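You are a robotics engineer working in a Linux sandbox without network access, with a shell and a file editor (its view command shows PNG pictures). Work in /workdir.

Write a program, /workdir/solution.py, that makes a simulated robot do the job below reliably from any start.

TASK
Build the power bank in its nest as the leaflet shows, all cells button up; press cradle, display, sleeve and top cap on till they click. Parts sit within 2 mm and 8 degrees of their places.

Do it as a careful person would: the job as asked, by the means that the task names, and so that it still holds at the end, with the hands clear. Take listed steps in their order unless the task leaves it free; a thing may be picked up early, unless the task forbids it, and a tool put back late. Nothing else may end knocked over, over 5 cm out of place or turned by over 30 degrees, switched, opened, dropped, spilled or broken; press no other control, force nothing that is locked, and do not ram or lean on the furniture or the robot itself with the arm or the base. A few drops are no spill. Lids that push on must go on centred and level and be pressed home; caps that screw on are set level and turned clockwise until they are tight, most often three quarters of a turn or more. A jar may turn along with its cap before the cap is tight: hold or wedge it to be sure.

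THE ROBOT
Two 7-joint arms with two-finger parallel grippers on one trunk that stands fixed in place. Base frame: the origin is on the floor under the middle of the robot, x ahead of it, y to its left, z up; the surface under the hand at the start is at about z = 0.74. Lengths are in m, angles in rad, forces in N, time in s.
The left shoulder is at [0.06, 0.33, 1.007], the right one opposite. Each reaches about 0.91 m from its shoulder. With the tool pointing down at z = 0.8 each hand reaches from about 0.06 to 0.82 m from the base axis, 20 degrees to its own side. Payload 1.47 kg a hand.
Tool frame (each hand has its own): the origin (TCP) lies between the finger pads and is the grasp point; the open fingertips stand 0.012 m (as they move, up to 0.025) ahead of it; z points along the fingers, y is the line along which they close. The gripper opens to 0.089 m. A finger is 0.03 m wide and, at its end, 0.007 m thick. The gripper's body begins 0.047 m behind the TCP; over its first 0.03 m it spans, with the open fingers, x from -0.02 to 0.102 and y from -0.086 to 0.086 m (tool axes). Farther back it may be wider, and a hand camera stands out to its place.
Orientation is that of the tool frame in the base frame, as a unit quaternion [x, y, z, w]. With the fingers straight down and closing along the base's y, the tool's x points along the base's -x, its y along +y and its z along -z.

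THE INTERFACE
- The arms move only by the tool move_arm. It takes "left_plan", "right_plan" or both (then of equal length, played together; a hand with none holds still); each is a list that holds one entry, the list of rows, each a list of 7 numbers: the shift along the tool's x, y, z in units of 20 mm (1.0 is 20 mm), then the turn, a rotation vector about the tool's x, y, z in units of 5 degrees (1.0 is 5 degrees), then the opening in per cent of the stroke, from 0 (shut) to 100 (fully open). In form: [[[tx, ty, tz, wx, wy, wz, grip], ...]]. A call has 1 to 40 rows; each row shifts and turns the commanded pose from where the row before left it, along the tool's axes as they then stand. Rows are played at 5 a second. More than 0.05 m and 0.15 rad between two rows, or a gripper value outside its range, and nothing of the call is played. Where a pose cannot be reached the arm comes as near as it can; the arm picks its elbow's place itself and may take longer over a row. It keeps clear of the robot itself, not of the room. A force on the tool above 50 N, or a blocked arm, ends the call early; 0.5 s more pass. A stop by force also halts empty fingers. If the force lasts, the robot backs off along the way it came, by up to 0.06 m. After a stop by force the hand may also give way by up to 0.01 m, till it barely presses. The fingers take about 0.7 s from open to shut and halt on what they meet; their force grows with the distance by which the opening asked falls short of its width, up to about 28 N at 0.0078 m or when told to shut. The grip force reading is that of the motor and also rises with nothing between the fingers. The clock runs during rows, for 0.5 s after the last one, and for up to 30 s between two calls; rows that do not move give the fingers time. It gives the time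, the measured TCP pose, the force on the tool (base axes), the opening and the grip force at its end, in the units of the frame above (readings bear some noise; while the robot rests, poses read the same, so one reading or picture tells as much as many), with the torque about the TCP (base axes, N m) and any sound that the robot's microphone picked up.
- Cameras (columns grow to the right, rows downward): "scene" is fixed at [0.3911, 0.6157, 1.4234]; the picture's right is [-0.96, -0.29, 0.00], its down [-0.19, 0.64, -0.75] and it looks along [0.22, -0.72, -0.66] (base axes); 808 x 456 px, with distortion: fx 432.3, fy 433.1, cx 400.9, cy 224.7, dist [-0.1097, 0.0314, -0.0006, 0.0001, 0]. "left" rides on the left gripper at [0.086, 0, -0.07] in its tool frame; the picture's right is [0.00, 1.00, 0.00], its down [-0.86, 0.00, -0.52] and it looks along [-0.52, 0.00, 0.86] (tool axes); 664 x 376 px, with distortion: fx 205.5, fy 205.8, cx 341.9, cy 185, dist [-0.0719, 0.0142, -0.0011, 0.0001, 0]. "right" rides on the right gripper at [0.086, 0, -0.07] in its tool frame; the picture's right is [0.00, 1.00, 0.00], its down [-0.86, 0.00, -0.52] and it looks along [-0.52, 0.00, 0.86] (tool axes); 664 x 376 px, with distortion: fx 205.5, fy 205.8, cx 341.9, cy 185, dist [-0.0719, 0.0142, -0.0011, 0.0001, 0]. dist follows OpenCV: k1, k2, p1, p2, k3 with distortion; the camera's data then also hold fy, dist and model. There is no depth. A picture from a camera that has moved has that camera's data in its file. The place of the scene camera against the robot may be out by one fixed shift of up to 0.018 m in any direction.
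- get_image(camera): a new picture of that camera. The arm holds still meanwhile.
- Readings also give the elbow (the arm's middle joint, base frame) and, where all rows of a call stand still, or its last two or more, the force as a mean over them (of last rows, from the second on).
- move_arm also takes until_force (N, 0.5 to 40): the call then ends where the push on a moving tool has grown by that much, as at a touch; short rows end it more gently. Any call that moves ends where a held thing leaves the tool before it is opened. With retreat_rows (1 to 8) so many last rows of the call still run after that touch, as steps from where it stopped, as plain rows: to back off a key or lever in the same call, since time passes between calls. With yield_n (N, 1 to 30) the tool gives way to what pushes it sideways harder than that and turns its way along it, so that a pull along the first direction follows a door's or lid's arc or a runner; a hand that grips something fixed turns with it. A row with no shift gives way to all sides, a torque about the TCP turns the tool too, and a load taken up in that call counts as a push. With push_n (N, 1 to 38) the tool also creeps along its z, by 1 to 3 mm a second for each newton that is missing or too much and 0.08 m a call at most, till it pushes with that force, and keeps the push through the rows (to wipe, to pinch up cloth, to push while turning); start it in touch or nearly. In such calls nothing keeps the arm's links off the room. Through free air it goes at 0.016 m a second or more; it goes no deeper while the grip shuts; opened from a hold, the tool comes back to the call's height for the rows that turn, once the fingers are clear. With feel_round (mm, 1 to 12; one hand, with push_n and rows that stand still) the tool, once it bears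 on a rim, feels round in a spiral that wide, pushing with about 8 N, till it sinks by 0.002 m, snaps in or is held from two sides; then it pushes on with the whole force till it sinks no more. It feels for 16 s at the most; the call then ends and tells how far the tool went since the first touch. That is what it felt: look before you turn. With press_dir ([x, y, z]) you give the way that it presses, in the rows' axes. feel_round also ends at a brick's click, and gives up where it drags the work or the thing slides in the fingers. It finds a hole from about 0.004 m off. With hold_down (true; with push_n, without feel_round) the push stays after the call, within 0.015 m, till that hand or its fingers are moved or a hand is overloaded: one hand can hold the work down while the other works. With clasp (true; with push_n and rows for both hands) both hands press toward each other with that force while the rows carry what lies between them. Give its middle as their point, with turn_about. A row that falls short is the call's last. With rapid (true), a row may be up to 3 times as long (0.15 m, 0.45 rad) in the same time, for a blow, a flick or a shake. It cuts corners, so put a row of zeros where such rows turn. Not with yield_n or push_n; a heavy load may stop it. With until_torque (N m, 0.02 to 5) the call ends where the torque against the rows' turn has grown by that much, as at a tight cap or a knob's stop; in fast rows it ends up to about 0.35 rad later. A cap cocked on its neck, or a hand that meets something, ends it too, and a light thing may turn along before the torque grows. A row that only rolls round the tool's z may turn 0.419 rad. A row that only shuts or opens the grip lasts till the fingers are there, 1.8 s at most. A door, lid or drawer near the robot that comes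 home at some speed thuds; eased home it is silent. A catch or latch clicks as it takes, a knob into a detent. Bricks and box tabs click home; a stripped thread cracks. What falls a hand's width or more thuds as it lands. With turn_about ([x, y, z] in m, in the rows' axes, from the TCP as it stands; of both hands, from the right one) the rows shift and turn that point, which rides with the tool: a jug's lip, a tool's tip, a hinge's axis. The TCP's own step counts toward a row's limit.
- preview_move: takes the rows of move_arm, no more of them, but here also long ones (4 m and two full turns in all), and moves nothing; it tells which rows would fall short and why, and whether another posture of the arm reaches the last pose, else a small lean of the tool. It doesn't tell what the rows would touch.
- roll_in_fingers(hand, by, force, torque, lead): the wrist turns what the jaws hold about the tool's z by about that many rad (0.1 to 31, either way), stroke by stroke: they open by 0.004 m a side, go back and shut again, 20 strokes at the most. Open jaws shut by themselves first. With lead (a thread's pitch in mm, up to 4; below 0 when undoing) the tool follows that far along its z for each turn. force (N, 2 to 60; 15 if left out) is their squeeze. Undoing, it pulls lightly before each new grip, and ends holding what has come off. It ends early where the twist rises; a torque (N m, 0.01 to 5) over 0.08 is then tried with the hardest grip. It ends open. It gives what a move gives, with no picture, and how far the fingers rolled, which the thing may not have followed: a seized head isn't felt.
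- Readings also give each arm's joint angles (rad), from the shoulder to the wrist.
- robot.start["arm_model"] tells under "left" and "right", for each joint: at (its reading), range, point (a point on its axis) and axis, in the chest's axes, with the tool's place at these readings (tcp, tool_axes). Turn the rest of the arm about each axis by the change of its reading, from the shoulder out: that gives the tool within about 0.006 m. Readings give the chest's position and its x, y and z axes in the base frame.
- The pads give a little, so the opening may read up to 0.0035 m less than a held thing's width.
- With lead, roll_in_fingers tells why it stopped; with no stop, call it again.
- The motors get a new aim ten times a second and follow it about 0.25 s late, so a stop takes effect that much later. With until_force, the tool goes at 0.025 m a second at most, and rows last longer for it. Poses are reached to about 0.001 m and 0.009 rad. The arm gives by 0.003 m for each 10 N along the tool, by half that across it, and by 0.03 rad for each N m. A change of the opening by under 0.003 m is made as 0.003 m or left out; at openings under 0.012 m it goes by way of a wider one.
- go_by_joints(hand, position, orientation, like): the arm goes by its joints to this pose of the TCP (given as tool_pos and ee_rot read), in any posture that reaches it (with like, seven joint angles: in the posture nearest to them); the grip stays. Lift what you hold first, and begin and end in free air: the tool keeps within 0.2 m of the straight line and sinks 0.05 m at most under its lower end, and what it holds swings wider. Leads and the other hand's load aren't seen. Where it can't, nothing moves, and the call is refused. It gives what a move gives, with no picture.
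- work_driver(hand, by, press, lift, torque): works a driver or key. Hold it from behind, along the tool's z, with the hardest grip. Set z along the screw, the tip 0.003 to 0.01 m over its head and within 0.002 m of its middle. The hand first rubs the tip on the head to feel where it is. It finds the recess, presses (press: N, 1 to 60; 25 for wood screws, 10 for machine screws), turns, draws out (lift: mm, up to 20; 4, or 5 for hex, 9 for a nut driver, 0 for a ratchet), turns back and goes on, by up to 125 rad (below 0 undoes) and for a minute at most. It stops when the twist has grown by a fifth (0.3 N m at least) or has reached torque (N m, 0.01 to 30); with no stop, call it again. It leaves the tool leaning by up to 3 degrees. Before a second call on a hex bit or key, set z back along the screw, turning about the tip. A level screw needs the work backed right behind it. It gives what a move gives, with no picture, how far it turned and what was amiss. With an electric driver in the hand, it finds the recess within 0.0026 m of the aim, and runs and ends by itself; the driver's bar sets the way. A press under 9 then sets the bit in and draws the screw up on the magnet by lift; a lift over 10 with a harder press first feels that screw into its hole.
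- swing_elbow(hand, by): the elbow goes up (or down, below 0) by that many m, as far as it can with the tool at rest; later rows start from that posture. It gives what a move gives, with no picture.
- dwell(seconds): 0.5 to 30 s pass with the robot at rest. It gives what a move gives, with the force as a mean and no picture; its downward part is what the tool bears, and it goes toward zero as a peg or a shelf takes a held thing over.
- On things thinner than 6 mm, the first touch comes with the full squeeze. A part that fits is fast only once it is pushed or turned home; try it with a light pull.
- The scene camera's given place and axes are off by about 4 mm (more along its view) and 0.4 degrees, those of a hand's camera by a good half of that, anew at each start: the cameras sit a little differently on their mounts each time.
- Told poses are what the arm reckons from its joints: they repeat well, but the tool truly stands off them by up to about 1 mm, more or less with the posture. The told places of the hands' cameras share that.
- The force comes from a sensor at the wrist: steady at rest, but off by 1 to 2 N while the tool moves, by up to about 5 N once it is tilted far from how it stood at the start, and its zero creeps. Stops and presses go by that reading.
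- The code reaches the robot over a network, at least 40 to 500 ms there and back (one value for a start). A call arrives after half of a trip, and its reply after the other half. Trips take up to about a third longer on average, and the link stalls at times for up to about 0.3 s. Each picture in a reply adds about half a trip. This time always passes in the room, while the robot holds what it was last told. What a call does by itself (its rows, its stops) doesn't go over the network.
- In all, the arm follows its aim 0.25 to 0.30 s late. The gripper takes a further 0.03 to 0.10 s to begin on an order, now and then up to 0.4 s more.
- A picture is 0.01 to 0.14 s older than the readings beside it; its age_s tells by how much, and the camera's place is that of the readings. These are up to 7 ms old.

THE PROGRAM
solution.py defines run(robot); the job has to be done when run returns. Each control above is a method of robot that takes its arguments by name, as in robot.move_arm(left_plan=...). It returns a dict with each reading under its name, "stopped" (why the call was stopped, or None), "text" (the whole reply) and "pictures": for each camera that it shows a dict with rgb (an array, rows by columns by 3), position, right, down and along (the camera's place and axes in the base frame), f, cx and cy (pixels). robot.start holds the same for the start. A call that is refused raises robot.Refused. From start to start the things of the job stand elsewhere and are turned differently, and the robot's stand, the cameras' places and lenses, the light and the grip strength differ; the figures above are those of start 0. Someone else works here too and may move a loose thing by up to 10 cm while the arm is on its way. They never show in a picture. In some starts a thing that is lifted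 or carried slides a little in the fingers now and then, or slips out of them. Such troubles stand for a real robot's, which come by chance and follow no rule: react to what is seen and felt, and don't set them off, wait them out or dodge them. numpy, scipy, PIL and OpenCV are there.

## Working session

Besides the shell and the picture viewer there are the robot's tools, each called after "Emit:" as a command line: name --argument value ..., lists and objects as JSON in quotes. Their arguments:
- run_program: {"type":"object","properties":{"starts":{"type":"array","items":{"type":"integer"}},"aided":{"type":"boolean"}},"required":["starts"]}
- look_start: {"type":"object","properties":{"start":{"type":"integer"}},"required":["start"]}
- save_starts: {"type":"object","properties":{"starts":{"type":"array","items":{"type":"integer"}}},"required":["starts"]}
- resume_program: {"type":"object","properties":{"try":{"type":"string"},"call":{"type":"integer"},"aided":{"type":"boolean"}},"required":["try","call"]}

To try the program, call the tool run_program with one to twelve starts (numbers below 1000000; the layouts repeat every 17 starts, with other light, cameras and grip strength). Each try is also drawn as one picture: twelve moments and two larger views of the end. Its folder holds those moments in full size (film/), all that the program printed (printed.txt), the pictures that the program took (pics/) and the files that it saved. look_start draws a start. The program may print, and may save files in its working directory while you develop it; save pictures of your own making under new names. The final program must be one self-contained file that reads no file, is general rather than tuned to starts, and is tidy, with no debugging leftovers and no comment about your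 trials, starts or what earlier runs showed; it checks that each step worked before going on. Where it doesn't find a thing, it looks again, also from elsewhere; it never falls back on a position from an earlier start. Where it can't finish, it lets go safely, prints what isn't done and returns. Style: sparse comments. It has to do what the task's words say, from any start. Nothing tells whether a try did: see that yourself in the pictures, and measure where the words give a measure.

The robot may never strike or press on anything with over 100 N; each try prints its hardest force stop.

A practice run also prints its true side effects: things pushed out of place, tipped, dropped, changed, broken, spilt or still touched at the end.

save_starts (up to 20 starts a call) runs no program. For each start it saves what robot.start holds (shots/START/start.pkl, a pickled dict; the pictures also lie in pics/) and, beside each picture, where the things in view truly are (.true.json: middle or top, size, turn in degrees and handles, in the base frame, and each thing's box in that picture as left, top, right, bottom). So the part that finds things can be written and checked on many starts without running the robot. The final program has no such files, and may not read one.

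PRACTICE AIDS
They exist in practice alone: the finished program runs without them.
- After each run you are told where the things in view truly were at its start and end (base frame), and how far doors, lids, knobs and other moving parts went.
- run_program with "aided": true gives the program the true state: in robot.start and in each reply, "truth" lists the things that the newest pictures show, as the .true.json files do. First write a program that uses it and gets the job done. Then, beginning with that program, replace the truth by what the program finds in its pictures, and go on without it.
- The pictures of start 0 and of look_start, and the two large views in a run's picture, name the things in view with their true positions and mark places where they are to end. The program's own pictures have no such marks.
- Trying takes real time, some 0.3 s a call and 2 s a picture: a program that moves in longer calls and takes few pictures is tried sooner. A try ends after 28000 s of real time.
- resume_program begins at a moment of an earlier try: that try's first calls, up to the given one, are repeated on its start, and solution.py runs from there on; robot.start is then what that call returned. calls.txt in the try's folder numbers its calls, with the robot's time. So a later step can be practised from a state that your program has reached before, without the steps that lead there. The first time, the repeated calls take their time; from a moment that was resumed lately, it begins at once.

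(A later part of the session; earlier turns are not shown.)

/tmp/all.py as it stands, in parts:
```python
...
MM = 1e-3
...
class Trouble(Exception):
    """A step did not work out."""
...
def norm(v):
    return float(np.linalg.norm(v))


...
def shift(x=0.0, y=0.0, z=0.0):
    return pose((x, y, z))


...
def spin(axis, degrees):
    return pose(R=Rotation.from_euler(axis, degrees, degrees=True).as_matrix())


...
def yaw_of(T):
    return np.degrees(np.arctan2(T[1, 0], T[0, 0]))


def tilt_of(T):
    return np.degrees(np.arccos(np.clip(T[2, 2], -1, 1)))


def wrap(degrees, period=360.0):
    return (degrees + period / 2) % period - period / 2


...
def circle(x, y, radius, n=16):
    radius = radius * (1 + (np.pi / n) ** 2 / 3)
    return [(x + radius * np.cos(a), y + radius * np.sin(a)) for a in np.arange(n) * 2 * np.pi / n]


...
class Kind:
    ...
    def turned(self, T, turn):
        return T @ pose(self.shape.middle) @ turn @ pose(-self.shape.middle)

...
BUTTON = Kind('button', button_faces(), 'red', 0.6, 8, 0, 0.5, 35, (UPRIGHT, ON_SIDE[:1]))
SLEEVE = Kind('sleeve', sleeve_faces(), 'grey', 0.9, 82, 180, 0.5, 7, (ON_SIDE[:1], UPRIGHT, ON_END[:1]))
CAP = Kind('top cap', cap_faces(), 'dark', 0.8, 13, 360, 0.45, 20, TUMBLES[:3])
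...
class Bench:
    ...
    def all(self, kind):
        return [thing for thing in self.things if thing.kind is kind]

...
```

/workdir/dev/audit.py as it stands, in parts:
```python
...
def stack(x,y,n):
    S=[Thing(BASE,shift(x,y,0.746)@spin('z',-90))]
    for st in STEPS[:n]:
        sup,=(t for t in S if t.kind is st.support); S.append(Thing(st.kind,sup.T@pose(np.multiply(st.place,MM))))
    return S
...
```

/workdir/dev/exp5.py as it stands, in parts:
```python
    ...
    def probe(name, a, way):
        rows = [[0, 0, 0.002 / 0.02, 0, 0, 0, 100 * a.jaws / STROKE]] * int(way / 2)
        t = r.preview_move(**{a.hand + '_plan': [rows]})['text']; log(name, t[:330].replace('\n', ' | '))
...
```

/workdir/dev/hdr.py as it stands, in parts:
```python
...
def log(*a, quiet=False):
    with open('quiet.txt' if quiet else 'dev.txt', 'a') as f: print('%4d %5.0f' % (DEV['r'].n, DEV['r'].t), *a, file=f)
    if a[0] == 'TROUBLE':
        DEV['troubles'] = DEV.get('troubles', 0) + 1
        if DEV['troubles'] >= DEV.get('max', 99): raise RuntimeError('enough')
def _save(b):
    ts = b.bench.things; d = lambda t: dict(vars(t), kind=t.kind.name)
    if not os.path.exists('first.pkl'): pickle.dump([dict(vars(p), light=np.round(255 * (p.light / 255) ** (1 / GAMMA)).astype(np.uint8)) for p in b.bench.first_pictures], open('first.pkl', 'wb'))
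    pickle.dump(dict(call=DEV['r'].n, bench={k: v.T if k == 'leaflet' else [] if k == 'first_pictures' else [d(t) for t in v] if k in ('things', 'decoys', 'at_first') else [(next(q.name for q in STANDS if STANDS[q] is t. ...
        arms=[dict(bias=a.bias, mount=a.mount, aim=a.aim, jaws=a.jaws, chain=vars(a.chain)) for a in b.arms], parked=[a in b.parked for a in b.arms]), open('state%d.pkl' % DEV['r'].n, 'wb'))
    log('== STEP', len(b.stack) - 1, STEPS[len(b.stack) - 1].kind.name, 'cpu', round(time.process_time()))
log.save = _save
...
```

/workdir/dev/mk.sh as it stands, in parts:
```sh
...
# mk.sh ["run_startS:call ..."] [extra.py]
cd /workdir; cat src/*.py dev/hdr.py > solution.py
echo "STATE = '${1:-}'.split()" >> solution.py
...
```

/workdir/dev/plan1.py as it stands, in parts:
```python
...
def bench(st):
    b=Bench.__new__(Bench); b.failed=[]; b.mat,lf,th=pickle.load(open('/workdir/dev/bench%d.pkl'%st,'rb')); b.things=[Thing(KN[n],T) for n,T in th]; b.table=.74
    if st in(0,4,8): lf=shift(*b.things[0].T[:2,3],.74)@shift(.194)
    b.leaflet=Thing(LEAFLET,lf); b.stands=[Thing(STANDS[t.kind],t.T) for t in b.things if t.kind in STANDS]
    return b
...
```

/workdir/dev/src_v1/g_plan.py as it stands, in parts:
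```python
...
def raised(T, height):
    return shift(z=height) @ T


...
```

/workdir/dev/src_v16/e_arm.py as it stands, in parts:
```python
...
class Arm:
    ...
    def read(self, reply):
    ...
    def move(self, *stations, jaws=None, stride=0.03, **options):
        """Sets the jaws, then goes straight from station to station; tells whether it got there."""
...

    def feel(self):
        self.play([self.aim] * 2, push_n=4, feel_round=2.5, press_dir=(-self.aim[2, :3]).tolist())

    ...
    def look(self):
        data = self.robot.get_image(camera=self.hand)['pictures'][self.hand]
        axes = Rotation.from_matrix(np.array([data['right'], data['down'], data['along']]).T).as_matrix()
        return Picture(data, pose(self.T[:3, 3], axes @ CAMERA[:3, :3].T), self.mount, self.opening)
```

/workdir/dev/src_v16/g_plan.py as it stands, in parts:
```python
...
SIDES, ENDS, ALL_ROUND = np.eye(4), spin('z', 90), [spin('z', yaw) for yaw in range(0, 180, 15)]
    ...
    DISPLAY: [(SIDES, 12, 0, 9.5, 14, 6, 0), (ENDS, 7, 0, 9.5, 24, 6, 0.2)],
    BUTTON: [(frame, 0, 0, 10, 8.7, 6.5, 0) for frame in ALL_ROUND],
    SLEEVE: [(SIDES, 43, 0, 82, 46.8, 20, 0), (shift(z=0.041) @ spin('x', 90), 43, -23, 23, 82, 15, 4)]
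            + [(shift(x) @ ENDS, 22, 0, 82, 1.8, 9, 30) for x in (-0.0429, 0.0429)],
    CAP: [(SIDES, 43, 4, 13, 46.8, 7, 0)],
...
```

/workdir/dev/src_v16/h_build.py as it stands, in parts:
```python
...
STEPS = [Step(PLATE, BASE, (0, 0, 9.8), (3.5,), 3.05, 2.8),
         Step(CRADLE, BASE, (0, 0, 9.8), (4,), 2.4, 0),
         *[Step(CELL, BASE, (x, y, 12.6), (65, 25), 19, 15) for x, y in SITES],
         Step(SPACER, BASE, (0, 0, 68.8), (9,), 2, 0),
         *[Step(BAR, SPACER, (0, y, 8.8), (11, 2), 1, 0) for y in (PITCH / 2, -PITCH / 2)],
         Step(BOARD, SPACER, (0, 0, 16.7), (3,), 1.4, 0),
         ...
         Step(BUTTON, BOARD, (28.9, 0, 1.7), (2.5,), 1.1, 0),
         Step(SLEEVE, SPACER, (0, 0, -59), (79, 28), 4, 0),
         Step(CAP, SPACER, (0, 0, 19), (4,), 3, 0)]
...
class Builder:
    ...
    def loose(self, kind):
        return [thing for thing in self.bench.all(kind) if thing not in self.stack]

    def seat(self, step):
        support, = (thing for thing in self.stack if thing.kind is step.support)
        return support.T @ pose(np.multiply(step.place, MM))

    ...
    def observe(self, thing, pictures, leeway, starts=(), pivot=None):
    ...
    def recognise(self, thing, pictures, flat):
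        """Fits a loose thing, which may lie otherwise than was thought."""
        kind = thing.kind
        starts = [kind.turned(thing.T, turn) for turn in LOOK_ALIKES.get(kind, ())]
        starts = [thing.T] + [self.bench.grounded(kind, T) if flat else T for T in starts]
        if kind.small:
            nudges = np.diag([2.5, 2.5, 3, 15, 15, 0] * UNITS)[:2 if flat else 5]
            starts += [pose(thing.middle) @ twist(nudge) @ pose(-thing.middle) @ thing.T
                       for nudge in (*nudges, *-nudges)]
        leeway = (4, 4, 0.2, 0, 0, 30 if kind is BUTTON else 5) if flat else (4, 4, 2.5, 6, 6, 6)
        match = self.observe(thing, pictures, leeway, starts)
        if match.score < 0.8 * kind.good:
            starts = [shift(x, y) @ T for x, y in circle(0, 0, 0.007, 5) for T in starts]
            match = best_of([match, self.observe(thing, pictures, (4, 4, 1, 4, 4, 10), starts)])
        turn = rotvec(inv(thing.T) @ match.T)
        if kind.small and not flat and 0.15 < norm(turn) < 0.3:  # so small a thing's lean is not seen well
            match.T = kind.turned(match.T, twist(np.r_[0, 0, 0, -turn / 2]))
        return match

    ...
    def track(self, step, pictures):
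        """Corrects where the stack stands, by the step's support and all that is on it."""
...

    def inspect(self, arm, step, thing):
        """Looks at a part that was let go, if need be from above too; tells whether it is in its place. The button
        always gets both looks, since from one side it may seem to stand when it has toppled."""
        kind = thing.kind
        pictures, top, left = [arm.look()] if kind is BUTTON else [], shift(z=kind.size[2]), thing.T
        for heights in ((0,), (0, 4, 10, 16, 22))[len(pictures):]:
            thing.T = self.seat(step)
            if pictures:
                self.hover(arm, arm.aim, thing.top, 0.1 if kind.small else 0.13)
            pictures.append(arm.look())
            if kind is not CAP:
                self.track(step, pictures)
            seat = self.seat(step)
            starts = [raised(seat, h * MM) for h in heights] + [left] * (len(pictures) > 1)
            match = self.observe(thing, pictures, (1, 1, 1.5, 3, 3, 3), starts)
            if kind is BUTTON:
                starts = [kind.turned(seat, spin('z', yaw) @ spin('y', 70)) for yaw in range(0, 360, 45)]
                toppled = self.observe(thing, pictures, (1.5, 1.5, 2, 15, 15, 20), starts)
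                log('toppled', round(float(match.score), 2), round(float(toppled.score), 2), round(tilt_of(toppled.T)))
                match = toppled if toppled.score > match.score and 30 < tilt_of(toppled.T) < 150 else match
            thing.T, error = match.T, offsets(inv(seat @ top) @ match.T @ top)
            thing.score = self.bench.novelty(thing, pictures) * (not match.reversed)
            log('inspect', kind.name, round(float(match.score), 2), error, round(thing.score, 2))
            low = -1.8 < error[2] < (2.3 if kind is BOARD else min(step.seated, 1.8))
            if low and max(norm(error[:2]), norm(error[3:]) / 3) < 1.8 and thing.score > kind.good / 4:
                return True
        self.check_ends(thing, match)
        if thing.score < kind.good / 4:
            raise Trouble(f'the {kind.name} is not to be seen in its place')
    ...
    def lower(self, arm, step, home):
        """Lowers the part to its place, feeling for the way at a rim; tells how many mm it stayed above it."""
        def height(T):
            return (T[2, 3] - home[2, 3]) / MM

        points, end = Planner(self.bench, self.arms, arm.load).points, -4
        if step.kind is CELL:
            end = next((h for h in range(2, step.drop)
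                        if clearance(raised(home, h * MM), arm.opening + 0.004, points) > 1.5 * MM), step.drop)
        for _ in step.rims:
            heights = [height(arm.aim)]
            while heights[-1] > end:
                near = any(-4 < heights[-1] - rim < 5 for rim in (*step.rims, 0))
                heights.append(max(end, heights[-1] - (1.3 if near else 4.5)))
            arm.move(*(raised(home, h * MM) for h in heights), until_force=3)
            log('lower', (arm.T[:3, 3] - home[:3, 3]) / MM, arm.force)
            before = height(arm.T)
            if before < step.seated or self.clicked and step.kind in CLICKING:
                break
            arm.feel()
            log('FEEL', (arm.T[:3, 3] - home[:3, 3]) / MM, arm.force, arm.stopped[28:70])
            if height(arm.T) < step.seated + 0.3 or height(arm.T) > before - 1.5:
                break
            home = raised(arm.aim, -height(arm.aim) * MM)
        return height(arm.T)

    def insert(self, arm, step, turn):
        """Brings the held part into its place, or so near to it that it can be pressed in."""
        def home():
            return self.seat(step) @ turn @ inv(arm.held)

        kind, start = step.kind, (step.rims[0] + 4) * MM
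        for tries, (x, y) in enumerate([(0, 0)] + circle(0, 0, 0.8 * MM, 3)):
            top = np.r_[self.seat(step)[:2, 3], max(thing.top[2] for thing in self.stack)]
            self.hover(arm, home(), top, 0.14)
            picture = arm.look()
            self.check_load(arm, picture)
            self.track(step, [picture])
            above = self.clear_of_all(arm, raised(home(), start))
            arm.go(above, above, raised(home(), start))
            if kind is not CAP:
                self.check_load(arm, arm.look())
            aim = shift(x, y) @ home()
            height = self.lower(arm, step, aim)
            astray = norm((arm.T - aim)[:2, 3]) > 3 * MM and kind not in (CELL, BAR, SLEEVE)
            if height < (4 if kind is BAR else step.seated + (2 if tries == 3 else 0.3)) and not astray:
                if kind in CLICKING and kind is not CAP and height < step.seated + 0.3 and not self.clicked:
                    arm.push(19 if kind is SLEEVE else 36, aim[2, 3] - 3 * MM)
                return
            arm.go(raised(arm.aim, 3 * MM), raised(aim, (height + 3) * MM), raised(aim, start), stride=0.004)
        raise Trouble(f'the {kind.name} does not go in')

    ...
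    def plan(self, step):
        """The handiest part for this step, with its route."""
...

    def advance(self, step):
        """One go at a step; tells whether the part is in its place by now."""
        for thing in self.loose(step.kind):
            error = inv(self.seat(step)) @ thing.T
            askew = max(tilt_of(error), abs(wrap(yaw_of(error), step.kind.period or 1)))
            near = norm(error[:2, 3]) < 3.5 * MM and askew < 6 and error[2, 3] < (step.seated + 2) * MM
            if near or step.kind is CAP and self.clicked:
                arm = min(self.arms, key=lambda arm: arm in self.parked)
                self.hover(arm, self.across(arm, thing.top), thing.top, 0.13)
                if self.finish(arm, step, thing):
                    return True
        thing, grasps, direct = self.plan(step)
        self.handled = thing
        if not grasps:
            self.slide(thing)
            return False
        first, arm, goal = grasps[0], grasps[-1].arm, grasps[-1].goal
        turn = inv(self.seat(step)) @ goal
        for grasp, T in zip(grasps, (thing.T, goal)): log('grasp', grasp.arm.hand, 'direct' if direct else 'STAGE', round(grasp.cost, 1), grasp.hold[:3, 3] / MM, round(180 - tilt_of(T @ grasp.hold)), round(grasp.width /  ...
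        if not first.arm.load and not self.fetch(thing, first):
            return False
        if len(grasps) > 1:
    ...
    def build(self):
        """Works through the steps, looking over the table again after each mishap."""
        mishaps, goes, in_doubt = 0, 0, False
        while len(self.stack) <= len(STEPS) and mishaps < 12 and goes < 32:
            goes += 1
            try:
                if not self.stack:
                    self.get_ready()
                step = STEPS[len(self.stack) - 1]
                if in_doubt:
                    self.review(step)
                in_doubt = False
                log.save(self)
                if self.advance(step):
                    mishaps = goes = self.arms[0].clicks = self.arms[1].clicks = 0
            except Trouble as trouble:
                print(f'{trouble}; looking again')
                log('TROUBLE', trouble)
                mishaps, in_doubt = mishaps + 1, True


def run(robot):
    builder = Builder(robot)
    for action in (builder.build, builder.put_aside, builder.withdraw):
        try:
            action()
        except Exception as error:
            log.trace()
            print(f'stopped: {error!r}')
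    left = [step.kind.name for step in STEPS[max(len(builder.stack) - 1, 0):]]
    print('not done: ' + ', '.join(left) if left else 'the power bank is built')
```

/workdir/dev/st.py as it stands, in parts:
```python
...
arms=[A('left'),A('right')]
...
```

View /tmp/a.png

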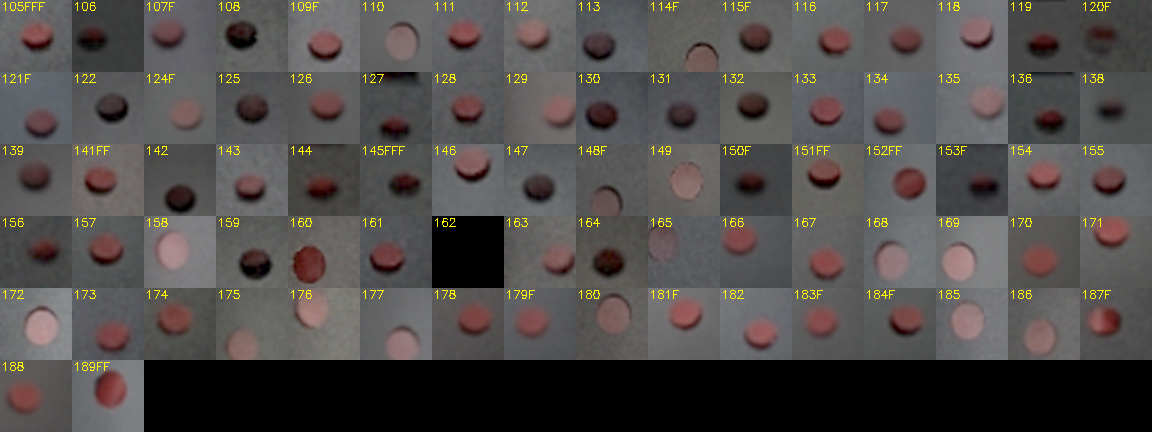

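```bash
cd /workdir; python3 - <<'E'
def sub(f,a,b):
    s=open(f).read(); assert s.count(a)==1,(f,a,s.count(a)); open(f,'w').write(s.replace(a,b))
H='src/h_build.py'
sub(H,"(0, 0, -59), (79, 28), 4, 0)","(0, 0, -59), (79, 68, 28), 4, 0)")
sub(H,"""    def seat(self, step):
""","""    def open_steps(self):
        placed, listed = [thing.kind for thing in self.stack], [step.kind for step in STEPS]
        return [step for i, step in enumerate(STEPS) if listed[:i].count(step.kind) >= placed.count(step.kind)]

    def seat(self, step):
""")
sub(H,"""    def inspect(self, arm, step, thing):
""","""    def or_toppled(self, button, seat, match, pictures, lead=0.0):
        \"\"\"The match of the standing button, unless the pictures rather show it toppled.\"\"\"
        starts = [BUTTON.turned(seat, spin('z', yaw) @ spin('y', 70)) for yaw in range(0, 360, 45)]
        toppled = self.observe(button, pictures, (1.5, 1.5, 2, 15, 15, 20), starts)
        log('toppled', round(float(match.score), 2), round(float(toppled.score), 2), round(tilt_of(toppled.T)))
        return toppled if toppled.score > match.score + lead and 30 < tilt_of(toppled.T) < 150 else match

    def inspect(self, arm, step, thing):
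""")
sub(H,"""        kind = thing.kind
        pictures, top, left = [arm.look()] if kind is BUTTON else [], shift(z=kind.size[2]), thing.T
""","""        kind, yaw = thing.kind, yaw_of(inv(self.seat(step)) @ thing.T)
        left = thing.T @ spin('z', wrap(yaw, kind.period or 1) - yaw)
        pictures, top = [arm.look()] if kind is BUTTON else [], shift(z=kind.size[2])
""")
sub(H,"""                starts = [kind.turned(seat, spin('z', yaw) @ spin('y', 70)) for yaw in range(0, 360, 45)]
                toppled = self.observe(thing, pictures, (1.5, 1.5, 2, 15, 15, 20), starts)
                log('toppled', round(float(match.score), 2), round(float(toppled.score), 2), round(tilt_of(toppled.T)))
                match = toppled if toppled.score > match.score and 30 < tilt_of(toppled.T) < 150 else match
""","""                match = self.or_toppled(thing, seat, match, pictures)
""")
sub(H,"""            arm.feel()
            log('FEEL', (arm.T""","""            shaky = step.kind is CAP or step.kind is SLEEVE and before > 50  # a jolt here may upset the button
            if not (shaky and arm.probe()):
                arm.feel()
            log('FEEL', (arm.T""")
sub(H,"""            self.track(step, [picture])
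            above =""","""            self.track(step, [picture])
            if kind is CAP:
                self.glance_at_button(picture)
            above =""")
sub(H,"""    def insert(self, arm, step, turn):
""","""    def glance_at_button(self, picture):
        button, = self.bench.all(BUTTON)
        standing = self.observe(button, [picture], (1, 1, 1.5, 3, 3, 3))
        if self.or_toppled(button, button.T, standing, [picture], 0.1) is not standing:
            raise Trouble(f'the {BUTTON.name} seems to have toppled')

    def insert(self, arm, step, turn):
""")
sub(H,"""        thing, grasps, direct = self.plan(step)
        self.handled = thing
""","""        if step.kind is CAP and not self.button_stays():
            return False
        thing, grasps, direct = self.plan(step)
        self.handled = thing
""")
sub(H,"""    def advance(self, step):
""","""    def button_stays(self):
        \"\"\"The button stands loose in its socket, so its step is gone over again before the cap hides it.\"\"\"
        button, = self.bench.all(BUTTON)
        if any(norm((cap.middle - button.middle)[:2]) < 0.06 and cap.top[2] > button.top[2]
               for cap in self.loose(CAP)):
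            return True
        self.stack.remove(button)
        return self.advance(self.open_steps()[0])

    def advance(self, step):
""")
sub(H,"""        mishaps, goes, in_doubt = 0, 0, False
        while len(self.stack) <= len(STEPS) and mishaps < 12 and goes < 32:""","""        mishaps, goes, in_doubt, most = 0, 0, False, 0
        while self.open_steps() and mishaps < 12 and goes < 32:""")
sub(H,"step = STEPS[len(self.stack) - 1]","step = self.open_steps()[0]")
sub(H,"""                    mishaps = goes = self.arms[0].clicks = self.arms[1].clicks = 0
""","""                    self.arms[0].clicks = self.arms[1].clicks = 0
                if len(self.stack) > most:
                    mishaps, goes, most = 0, 0, len(self.stack)
""")
sub(H,"for step in STEPS[max(len(builder.stack) - 1, 0):]]","for step in builder.open_steps()]")
sub('src/e_arm.py',"""    def feel(self):
""","""    def probe(self):
        \"\"\"Seeks the way past a rim by light, straight touches round this spot; tells whether the load sank.\"\"\"
        start, level = raised(self.aim, self.T[2, 3] - self.aim[2, 3]), self.T[2, 3]
        for x, y in [(0, 0), *circle(0, 0, 0.7 * MM, 6), *circle(0, 0, 1.4 * MM, 10)]:
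            lifted, spot = raised(self.aim, level + 2.5 * MM - self.aim[2, 3]), shift(x, y) @ start
            self.move(lifted, raised(spot, 2.5 * MM), raised(spot, -2.5 * MM), stride=1.7 * MM)
            log('  probe', np.array([x, y]) / MM, (self.T - start)[:3, 3] / MM, self.force)
            if self.T[2, 3] < level - 1.4 * MM:
                return True
        self.move(raised(self.aim, 5 * MM), raised(start, 2.5 * MM), start, stride=1.7 * MM)
        return False

    def feel(self):
""")
sub('src/g_plan.py',"""    BUTTON: [(frame, 0, 0, 10, 8.7, 6.5, 0) for frame in ALL_ROUND],
""","""    BUTTON: [(frame, 0, 0, 10, 8.7, 6.5, 0) for frame in ALL_ROUND]
            + [(frame @ shift(z=0.005) @ spin('x', 90), 3, -3, 3, 10.3, 5, 8) for frame in (SIDES, ENDS)],
""")
sub('dev/hdr.py',"log('== STEP', len(b.stack) - 1, STEPS[len(b.stack) - 1].kind.name,","log('== STEP', STEPS.index(b.open_steps()[0]), b.open_steps()[0].kind.name,")
E
grep -n "def circle" -A3 src/*.py; grep -n "^PITCHES" src/*.py; sed -n 12,40p dev/st.py; ls runs/066_start189/state*| tr '\n' ' '
```

```text
src/b_mesh.py:38:def circle(x, y, radius, n=16):
src/b_mesh.py-39-    radius = radius * (1 + (np.pi / n) ** 2 / 3)
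src/b_mesh.py-40-    return [(x + radius * np.cos(a), y + radius * np.sin(a)) for a in np.arange(n) * 2 * np.pi / n]
src/b_mesh.py-41-
src/g_plan.py:5:PITCHES = (0, 10, 20, 30, 45, 60, 90, 120, 135, 150, 180)
    b.stands=[Thing(STANDS[KN[x[0]]],x[1]) for x in b.stands if isinstance(x,tuple)]
    B=Builder.__new__(Builder); B.arms,B.bench,B.stack,B.parked=arms,b,[b.things[k] for k in d['stack']],set(); B.nest,=b.all(NEST); B.handled=None
    for a,x in zip(arms,d['arms']): vars(a).update({k:v for k,v in x.items() if k!='chain'})
    return B
def desc(t): return '%s %s yaw %.0f tilt %.0f'%(t.kind.name,(t.middle/MM).round(1),yaw_of(t.T),tilt_of(t.T))
@functools.cache
def allshots(n,s):
    d=rundir(n,s); L=read(d); fs=sorted(glob.glob(d+'/pics/*.png'),key=lambda f:int(os.path.basename(f).split('_')[0]))
    k=sum(1 for x in L if x[1]=='get_image'); fs=fs[len(fs)-k:]; out=[]; last=L[0][3]
    for c,name,kw,r in L:
        if name!='get_image': last=r
        else:
            h=kw['camera']; p=dict(r['pictures'][h],file=fs[len(out)]); out.append((c,h,p,toolof(last,h),dict(last,truth=r.get('truth',[]))))
    return out
@functools.cache
def mounts(n,s):
    M={}
    for l in open(rundir(n,s)+'/quiet.txt'):
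        if 'calibrate' in l: M[l.split()[3]]=twist(np.array(l[l.index('[')+1:l.index(']')].split(),float)*UNITS)@CAMERA
    return M
def load(n,s,x):
    x[2]['rgb']=cv2.imread(x[2]['file'])[:,:,::-1]; p=rawpic(x,mounts(n,s)[x[1]]); del x[2]['rgb']; p.call,p.truth,p.file=x[0],x[4]['truth'],x[2]['file']; return p
def picat(n,s,c): return load(n,s,next(x for x in allshots(n,s) if x[0]==c))
def surveys(n,s):
    """lists of the calls of the first-round surveys"""
    c=[x[0] for x in allshots(n,s) if any(norm((x[3][0,3]-a,abs(x[3][1,3])-b))<.012 for a,b,_ in OUTLOOKS[0]) and x[3][2,3]>.91]
    return [c[i:i+8] for i in range(0,len(c)-7,8)]
def truthof(ps):
    out=[]
runs/066_start189/state101.pkl runs/066_start189/state121.pkl runs/066_start189/state141.pkl runs/066_start189/state160.pkl runs/066_start189/state177.pkl runs/066_start189/state202.pkl runs/066_start189/state221.pkl runs/066_start189/state238.pkl runs/066_start189/state257.pkl runs/066_start189/state275.pkl runs/066_start189/state293.pkl runs/066_start189/state310.pkl runs/066_start189/state336.pkl runs/066_start189/state355.pkl runs/066_start189/state403.pkl runs/066_start189/state44.pkl runs/066_start189/state458.pkl runs/066_start189/state500.pkl runs/066_start189/state60.pkl runs/066_start189/state82.pkl 
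```

```bash
cd /workdir; ls; ls dev; cat src/*.py > /tmp/all.py; python3 dev/flake.py /tmp/all.py | grep -v "{'log'}"; wc -l /tmp/all.py; diff -r dev/src_v16 src | head -400
```

```text
dev
pics
runs
shots
solution.py
src
start0
__pycache__
an1.py
an2.py
an3.py
an4.py
an5.py
arm0.py
audit.py
base0.py
bench0.pkl
bench1.pkl
bench10.pkl
bench11.pkl
bench12.pkl
bench13.pkl
bench14.pkl
bench15.pkl
bench16.pkl
bench2.pkl
bench3.pkl
bench4.pkl
bench5.pkl
bench6.pkl
bench7.pkl
bench8.pkl
bench9.pkl
btn.py
btn2.py
cal1.py
cal2.py
cal3.py
cal4.py
calls.py
cases.py
clean.py
clean_v12.py
clean_v14.py
clean_v15.py
clean_v8.py
clicks.py
col1.py
compl.py
cont.py
det.py
det2.py
det3.py
exp1.py
exp10.py
exp11.py
exp12.py
exp13.py
exp14.py
exp15.py
exp16.py
exp2.py
exp3.py
exp4.py
exp5.py
exp6.py
exp7.py
exp8.py
exp9.py
fall.py
fall0
fall2.py
fall3.py
first.py
flake.py
geo.py
hdr.py
inh.py
ins.py
lag.py
last.sh
leaf.py
lg.sh
lib.py
lying_button.pkl
max10.py
max2.py
max4.py
max7.py
mk.sh
mkstate.py
mosaic.py
nov.py
obs.py
offl.py
param_parts.py
param_parts2.py
plan1.py
plan2.py
plan3.py
real.py
rec.py
resight.py
show.py
sliplist.py
slips.py
src_v1
src_v10
src_v11
src_v12
src_v13
src_v14
src_v15
src_v16
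src_v2
src_v3
src_v4
src_v5
src_v6
src_v7
src_v8
src_v9
st.py
steps.sh
sub.py
top.py
tr.py
trk.py
truth.py
tune2.py
verify.py
why.py
unused []
unused methods []
unused attrs set()
2393 /tmp/all.py
diff -r dev/src_v16/e_arm.py src/e_arm.py
165a166,177
>     def probe(self):
>         """Seeks the way past a rim by light, straight touches round this spot; tells whether the load sank."""
>         start, level = raised(self.aim, self.T[2, 3] - self.aim[2, 3]), self.T[2, 3]
>         for x, y in [(0, 0), *circle(0, 0, 0.7 * MM, 6), *circle(0, 0, 1.4 * MM, 10)]:
>             lifted, spot = raised(self.aim, level + 2.5 * MM - self.aim[2, 3]), shift(x, y) @ start
>             self.move(lifted, raised(spot, 2.5 * MM), raised(spot, -2.5 * MM), stride=1.7 * MM)
>             log('  probe', np.array([x, y]) / MM, (self.T - start)[:3, 3] / MM, self.force)
>             if self.T[2, 3] < level - 1.4 * MM:
>                 return True
>         self.move(raised(self.aim, 5 * MM), raised(start, 2.5 * MM), start, stride=1.7 * MM)
>         return False
> 
diff -r dev/src_v16/g_plan.py src/g_plan.py
22c22,23
<     BUTTON: [(frame, 0, 0, 10, 8.7, 6.5, 0) for frame in ALL_ROUND],
---
>     BUTTON: [(frame, 0, 0, 10, 8.7, 6.5, 0) for frame in ALL_ROUND]
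>             + [(frame @ shift(z=0.005) @ spin('x', 90), 3, -3, 3, 10.3, 5, 8) for frame in (SIDES, ENDS)],
diff -r dev/src_v16/h_build.py src/h_build.py
16c16
<          Step(SLEEVE, SPACER, (0, 0, -59), (79, 28), 4, 0),
---
>          Step(SLEEVE, SPACER, (0, 0, -59), (79, 68, 28), 4, 0),
35a36,39
>     def open_steps(self):
>         placed, listed = [thing.kind for thing in self.stack], [step.kind for step in STEPS]
>         return [step for i, step in enumerate(STEPS) if listed[:i].count(step.kind) >= placed.count(step.kind)]
> 
295a300,306
>     def or_toppled(self, button, seat, match, pictures, lead=0.0):
>         """The match of the standing button, unless the pictures rather show it toppled."""
>         starts = [BUTTON.turned(seat, spin('z', yaw) @ spin('y', 70)) for yaw in range(0, 360, 45)]
>         toppled = self.observe(button, pictures, (1.5, 1.5, 2, 15, 15, 20), starts)
>         log('toppled', round(float(match.score), 2), round(float(toppled.score), 2), round(tilt_of(toppled.T)))
>         return toppled if toppled.score > match.score + lead and 30 < tilt_of(toppled.T) < 150 else match
> 
299,300c310,312
<         kind = thing.kind
<         pictures, top, left = [arm.look()] if kind is BUTTON else [], shift(z=kind.size[2]), thing.T
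---
>         kind, yaw = thing.kind, yaw_of(inv(self.seat(step)) @ thing.T)
>         left = thing.T @ spin('z', wrap(yaw, kind.period or 1) - yaw)
>         pictures, top = [arm.look()] if kind is BUTTON else [], shift(z=kind.size[2])
312,315c324
<                 starts = [kind.turned(seat, spin('z', yaw) @ spin('y', 70)) for yaw in range(0, 360, 45)]
<                 toppled = self.observe(thing, pictures, (1.5, 1.5, 2, 15, 15, 20), starts)
<                 log('toppled', round(float(match.score), 2), round(float(toppled.score), 2), round(tilt_of(toppled.T)))
<                 match = toppled if toppled.score > match.score and 30 < tilt_of(toppled.T) < 150 else match
---
>                 match = self.or_toppled(thing, seat, match, pictures)
509c518,520
<             arm.feel()
---
>             shaky = step.kind is CAP or step.kind is SLEEVE and before > 50  # a jolt here may upset the button
>             if not (shaky and arm.probe()):
>                 arm.feel()
515a527,532
>     def glance_at_button(self, picture):
>         button, = self.bench.all(BUTTON)
>         standing = self.observe(button, [picture], (1, 1, 1.5, 3, 3, 3))
>         if self.or_toppled(button, button.T, standing, [picture], 0.1) is not standing:
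>             raise Trouble(f'the {BUTTON.name} seems to have toppled')
> 
527a545,546
>             if kind is CAP:
>                 self.glance_at_button(picture)
653a673,681
>     def button_stays(self):
>         """The button stands loose in its socket, so its step is gone over again before the cap hides it."""
>         button, = self.bench.all(BUTTON)
>         if any(norm((cap.middle - button.middle)[:2]) < 0.06 and cap.top[2] > button.top[2]
>                for cap in self.loose(CAP)):
>             return True
>         self.stack.remove(button)
>         return self.advance(self.open_steps()[0])
> 
664a693,694
>         if step.kind is CAP and not self.button_stays():
>             return False
689,690c719,720
<         mishaps, goes, in_doubt = 0, 0, False
<         while len(self.stack) <= len(STEPS) and mishaps < 12 and goes < 32:
---
>         mishaps, goes, in_doubt, most = 0, 0, False, 0
>         while self.open_steps() and mishaps < 12 and goes < 32:
695c725
<                 step = STEPS[len(self.stack) - 1]
---
>                 step = self.open_steps()[0]
701c731,733
<                     mishaps = goes = self.arms[0].clicks = self.arms[1].clicks = 0
---
>                     self.arms[0].clicks = self.arms[1].clicks = 0
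>                 if len(self.stack) > most:
>                     mishaps, goes, most = 0, 0, len(self.stack)
716c748
<     left = [step.kind.name for step in STEPS[max(len(builder.stack) - 1, 0):]]
---
>     left = [step.kind.name for step in builder.open_steps()]
```

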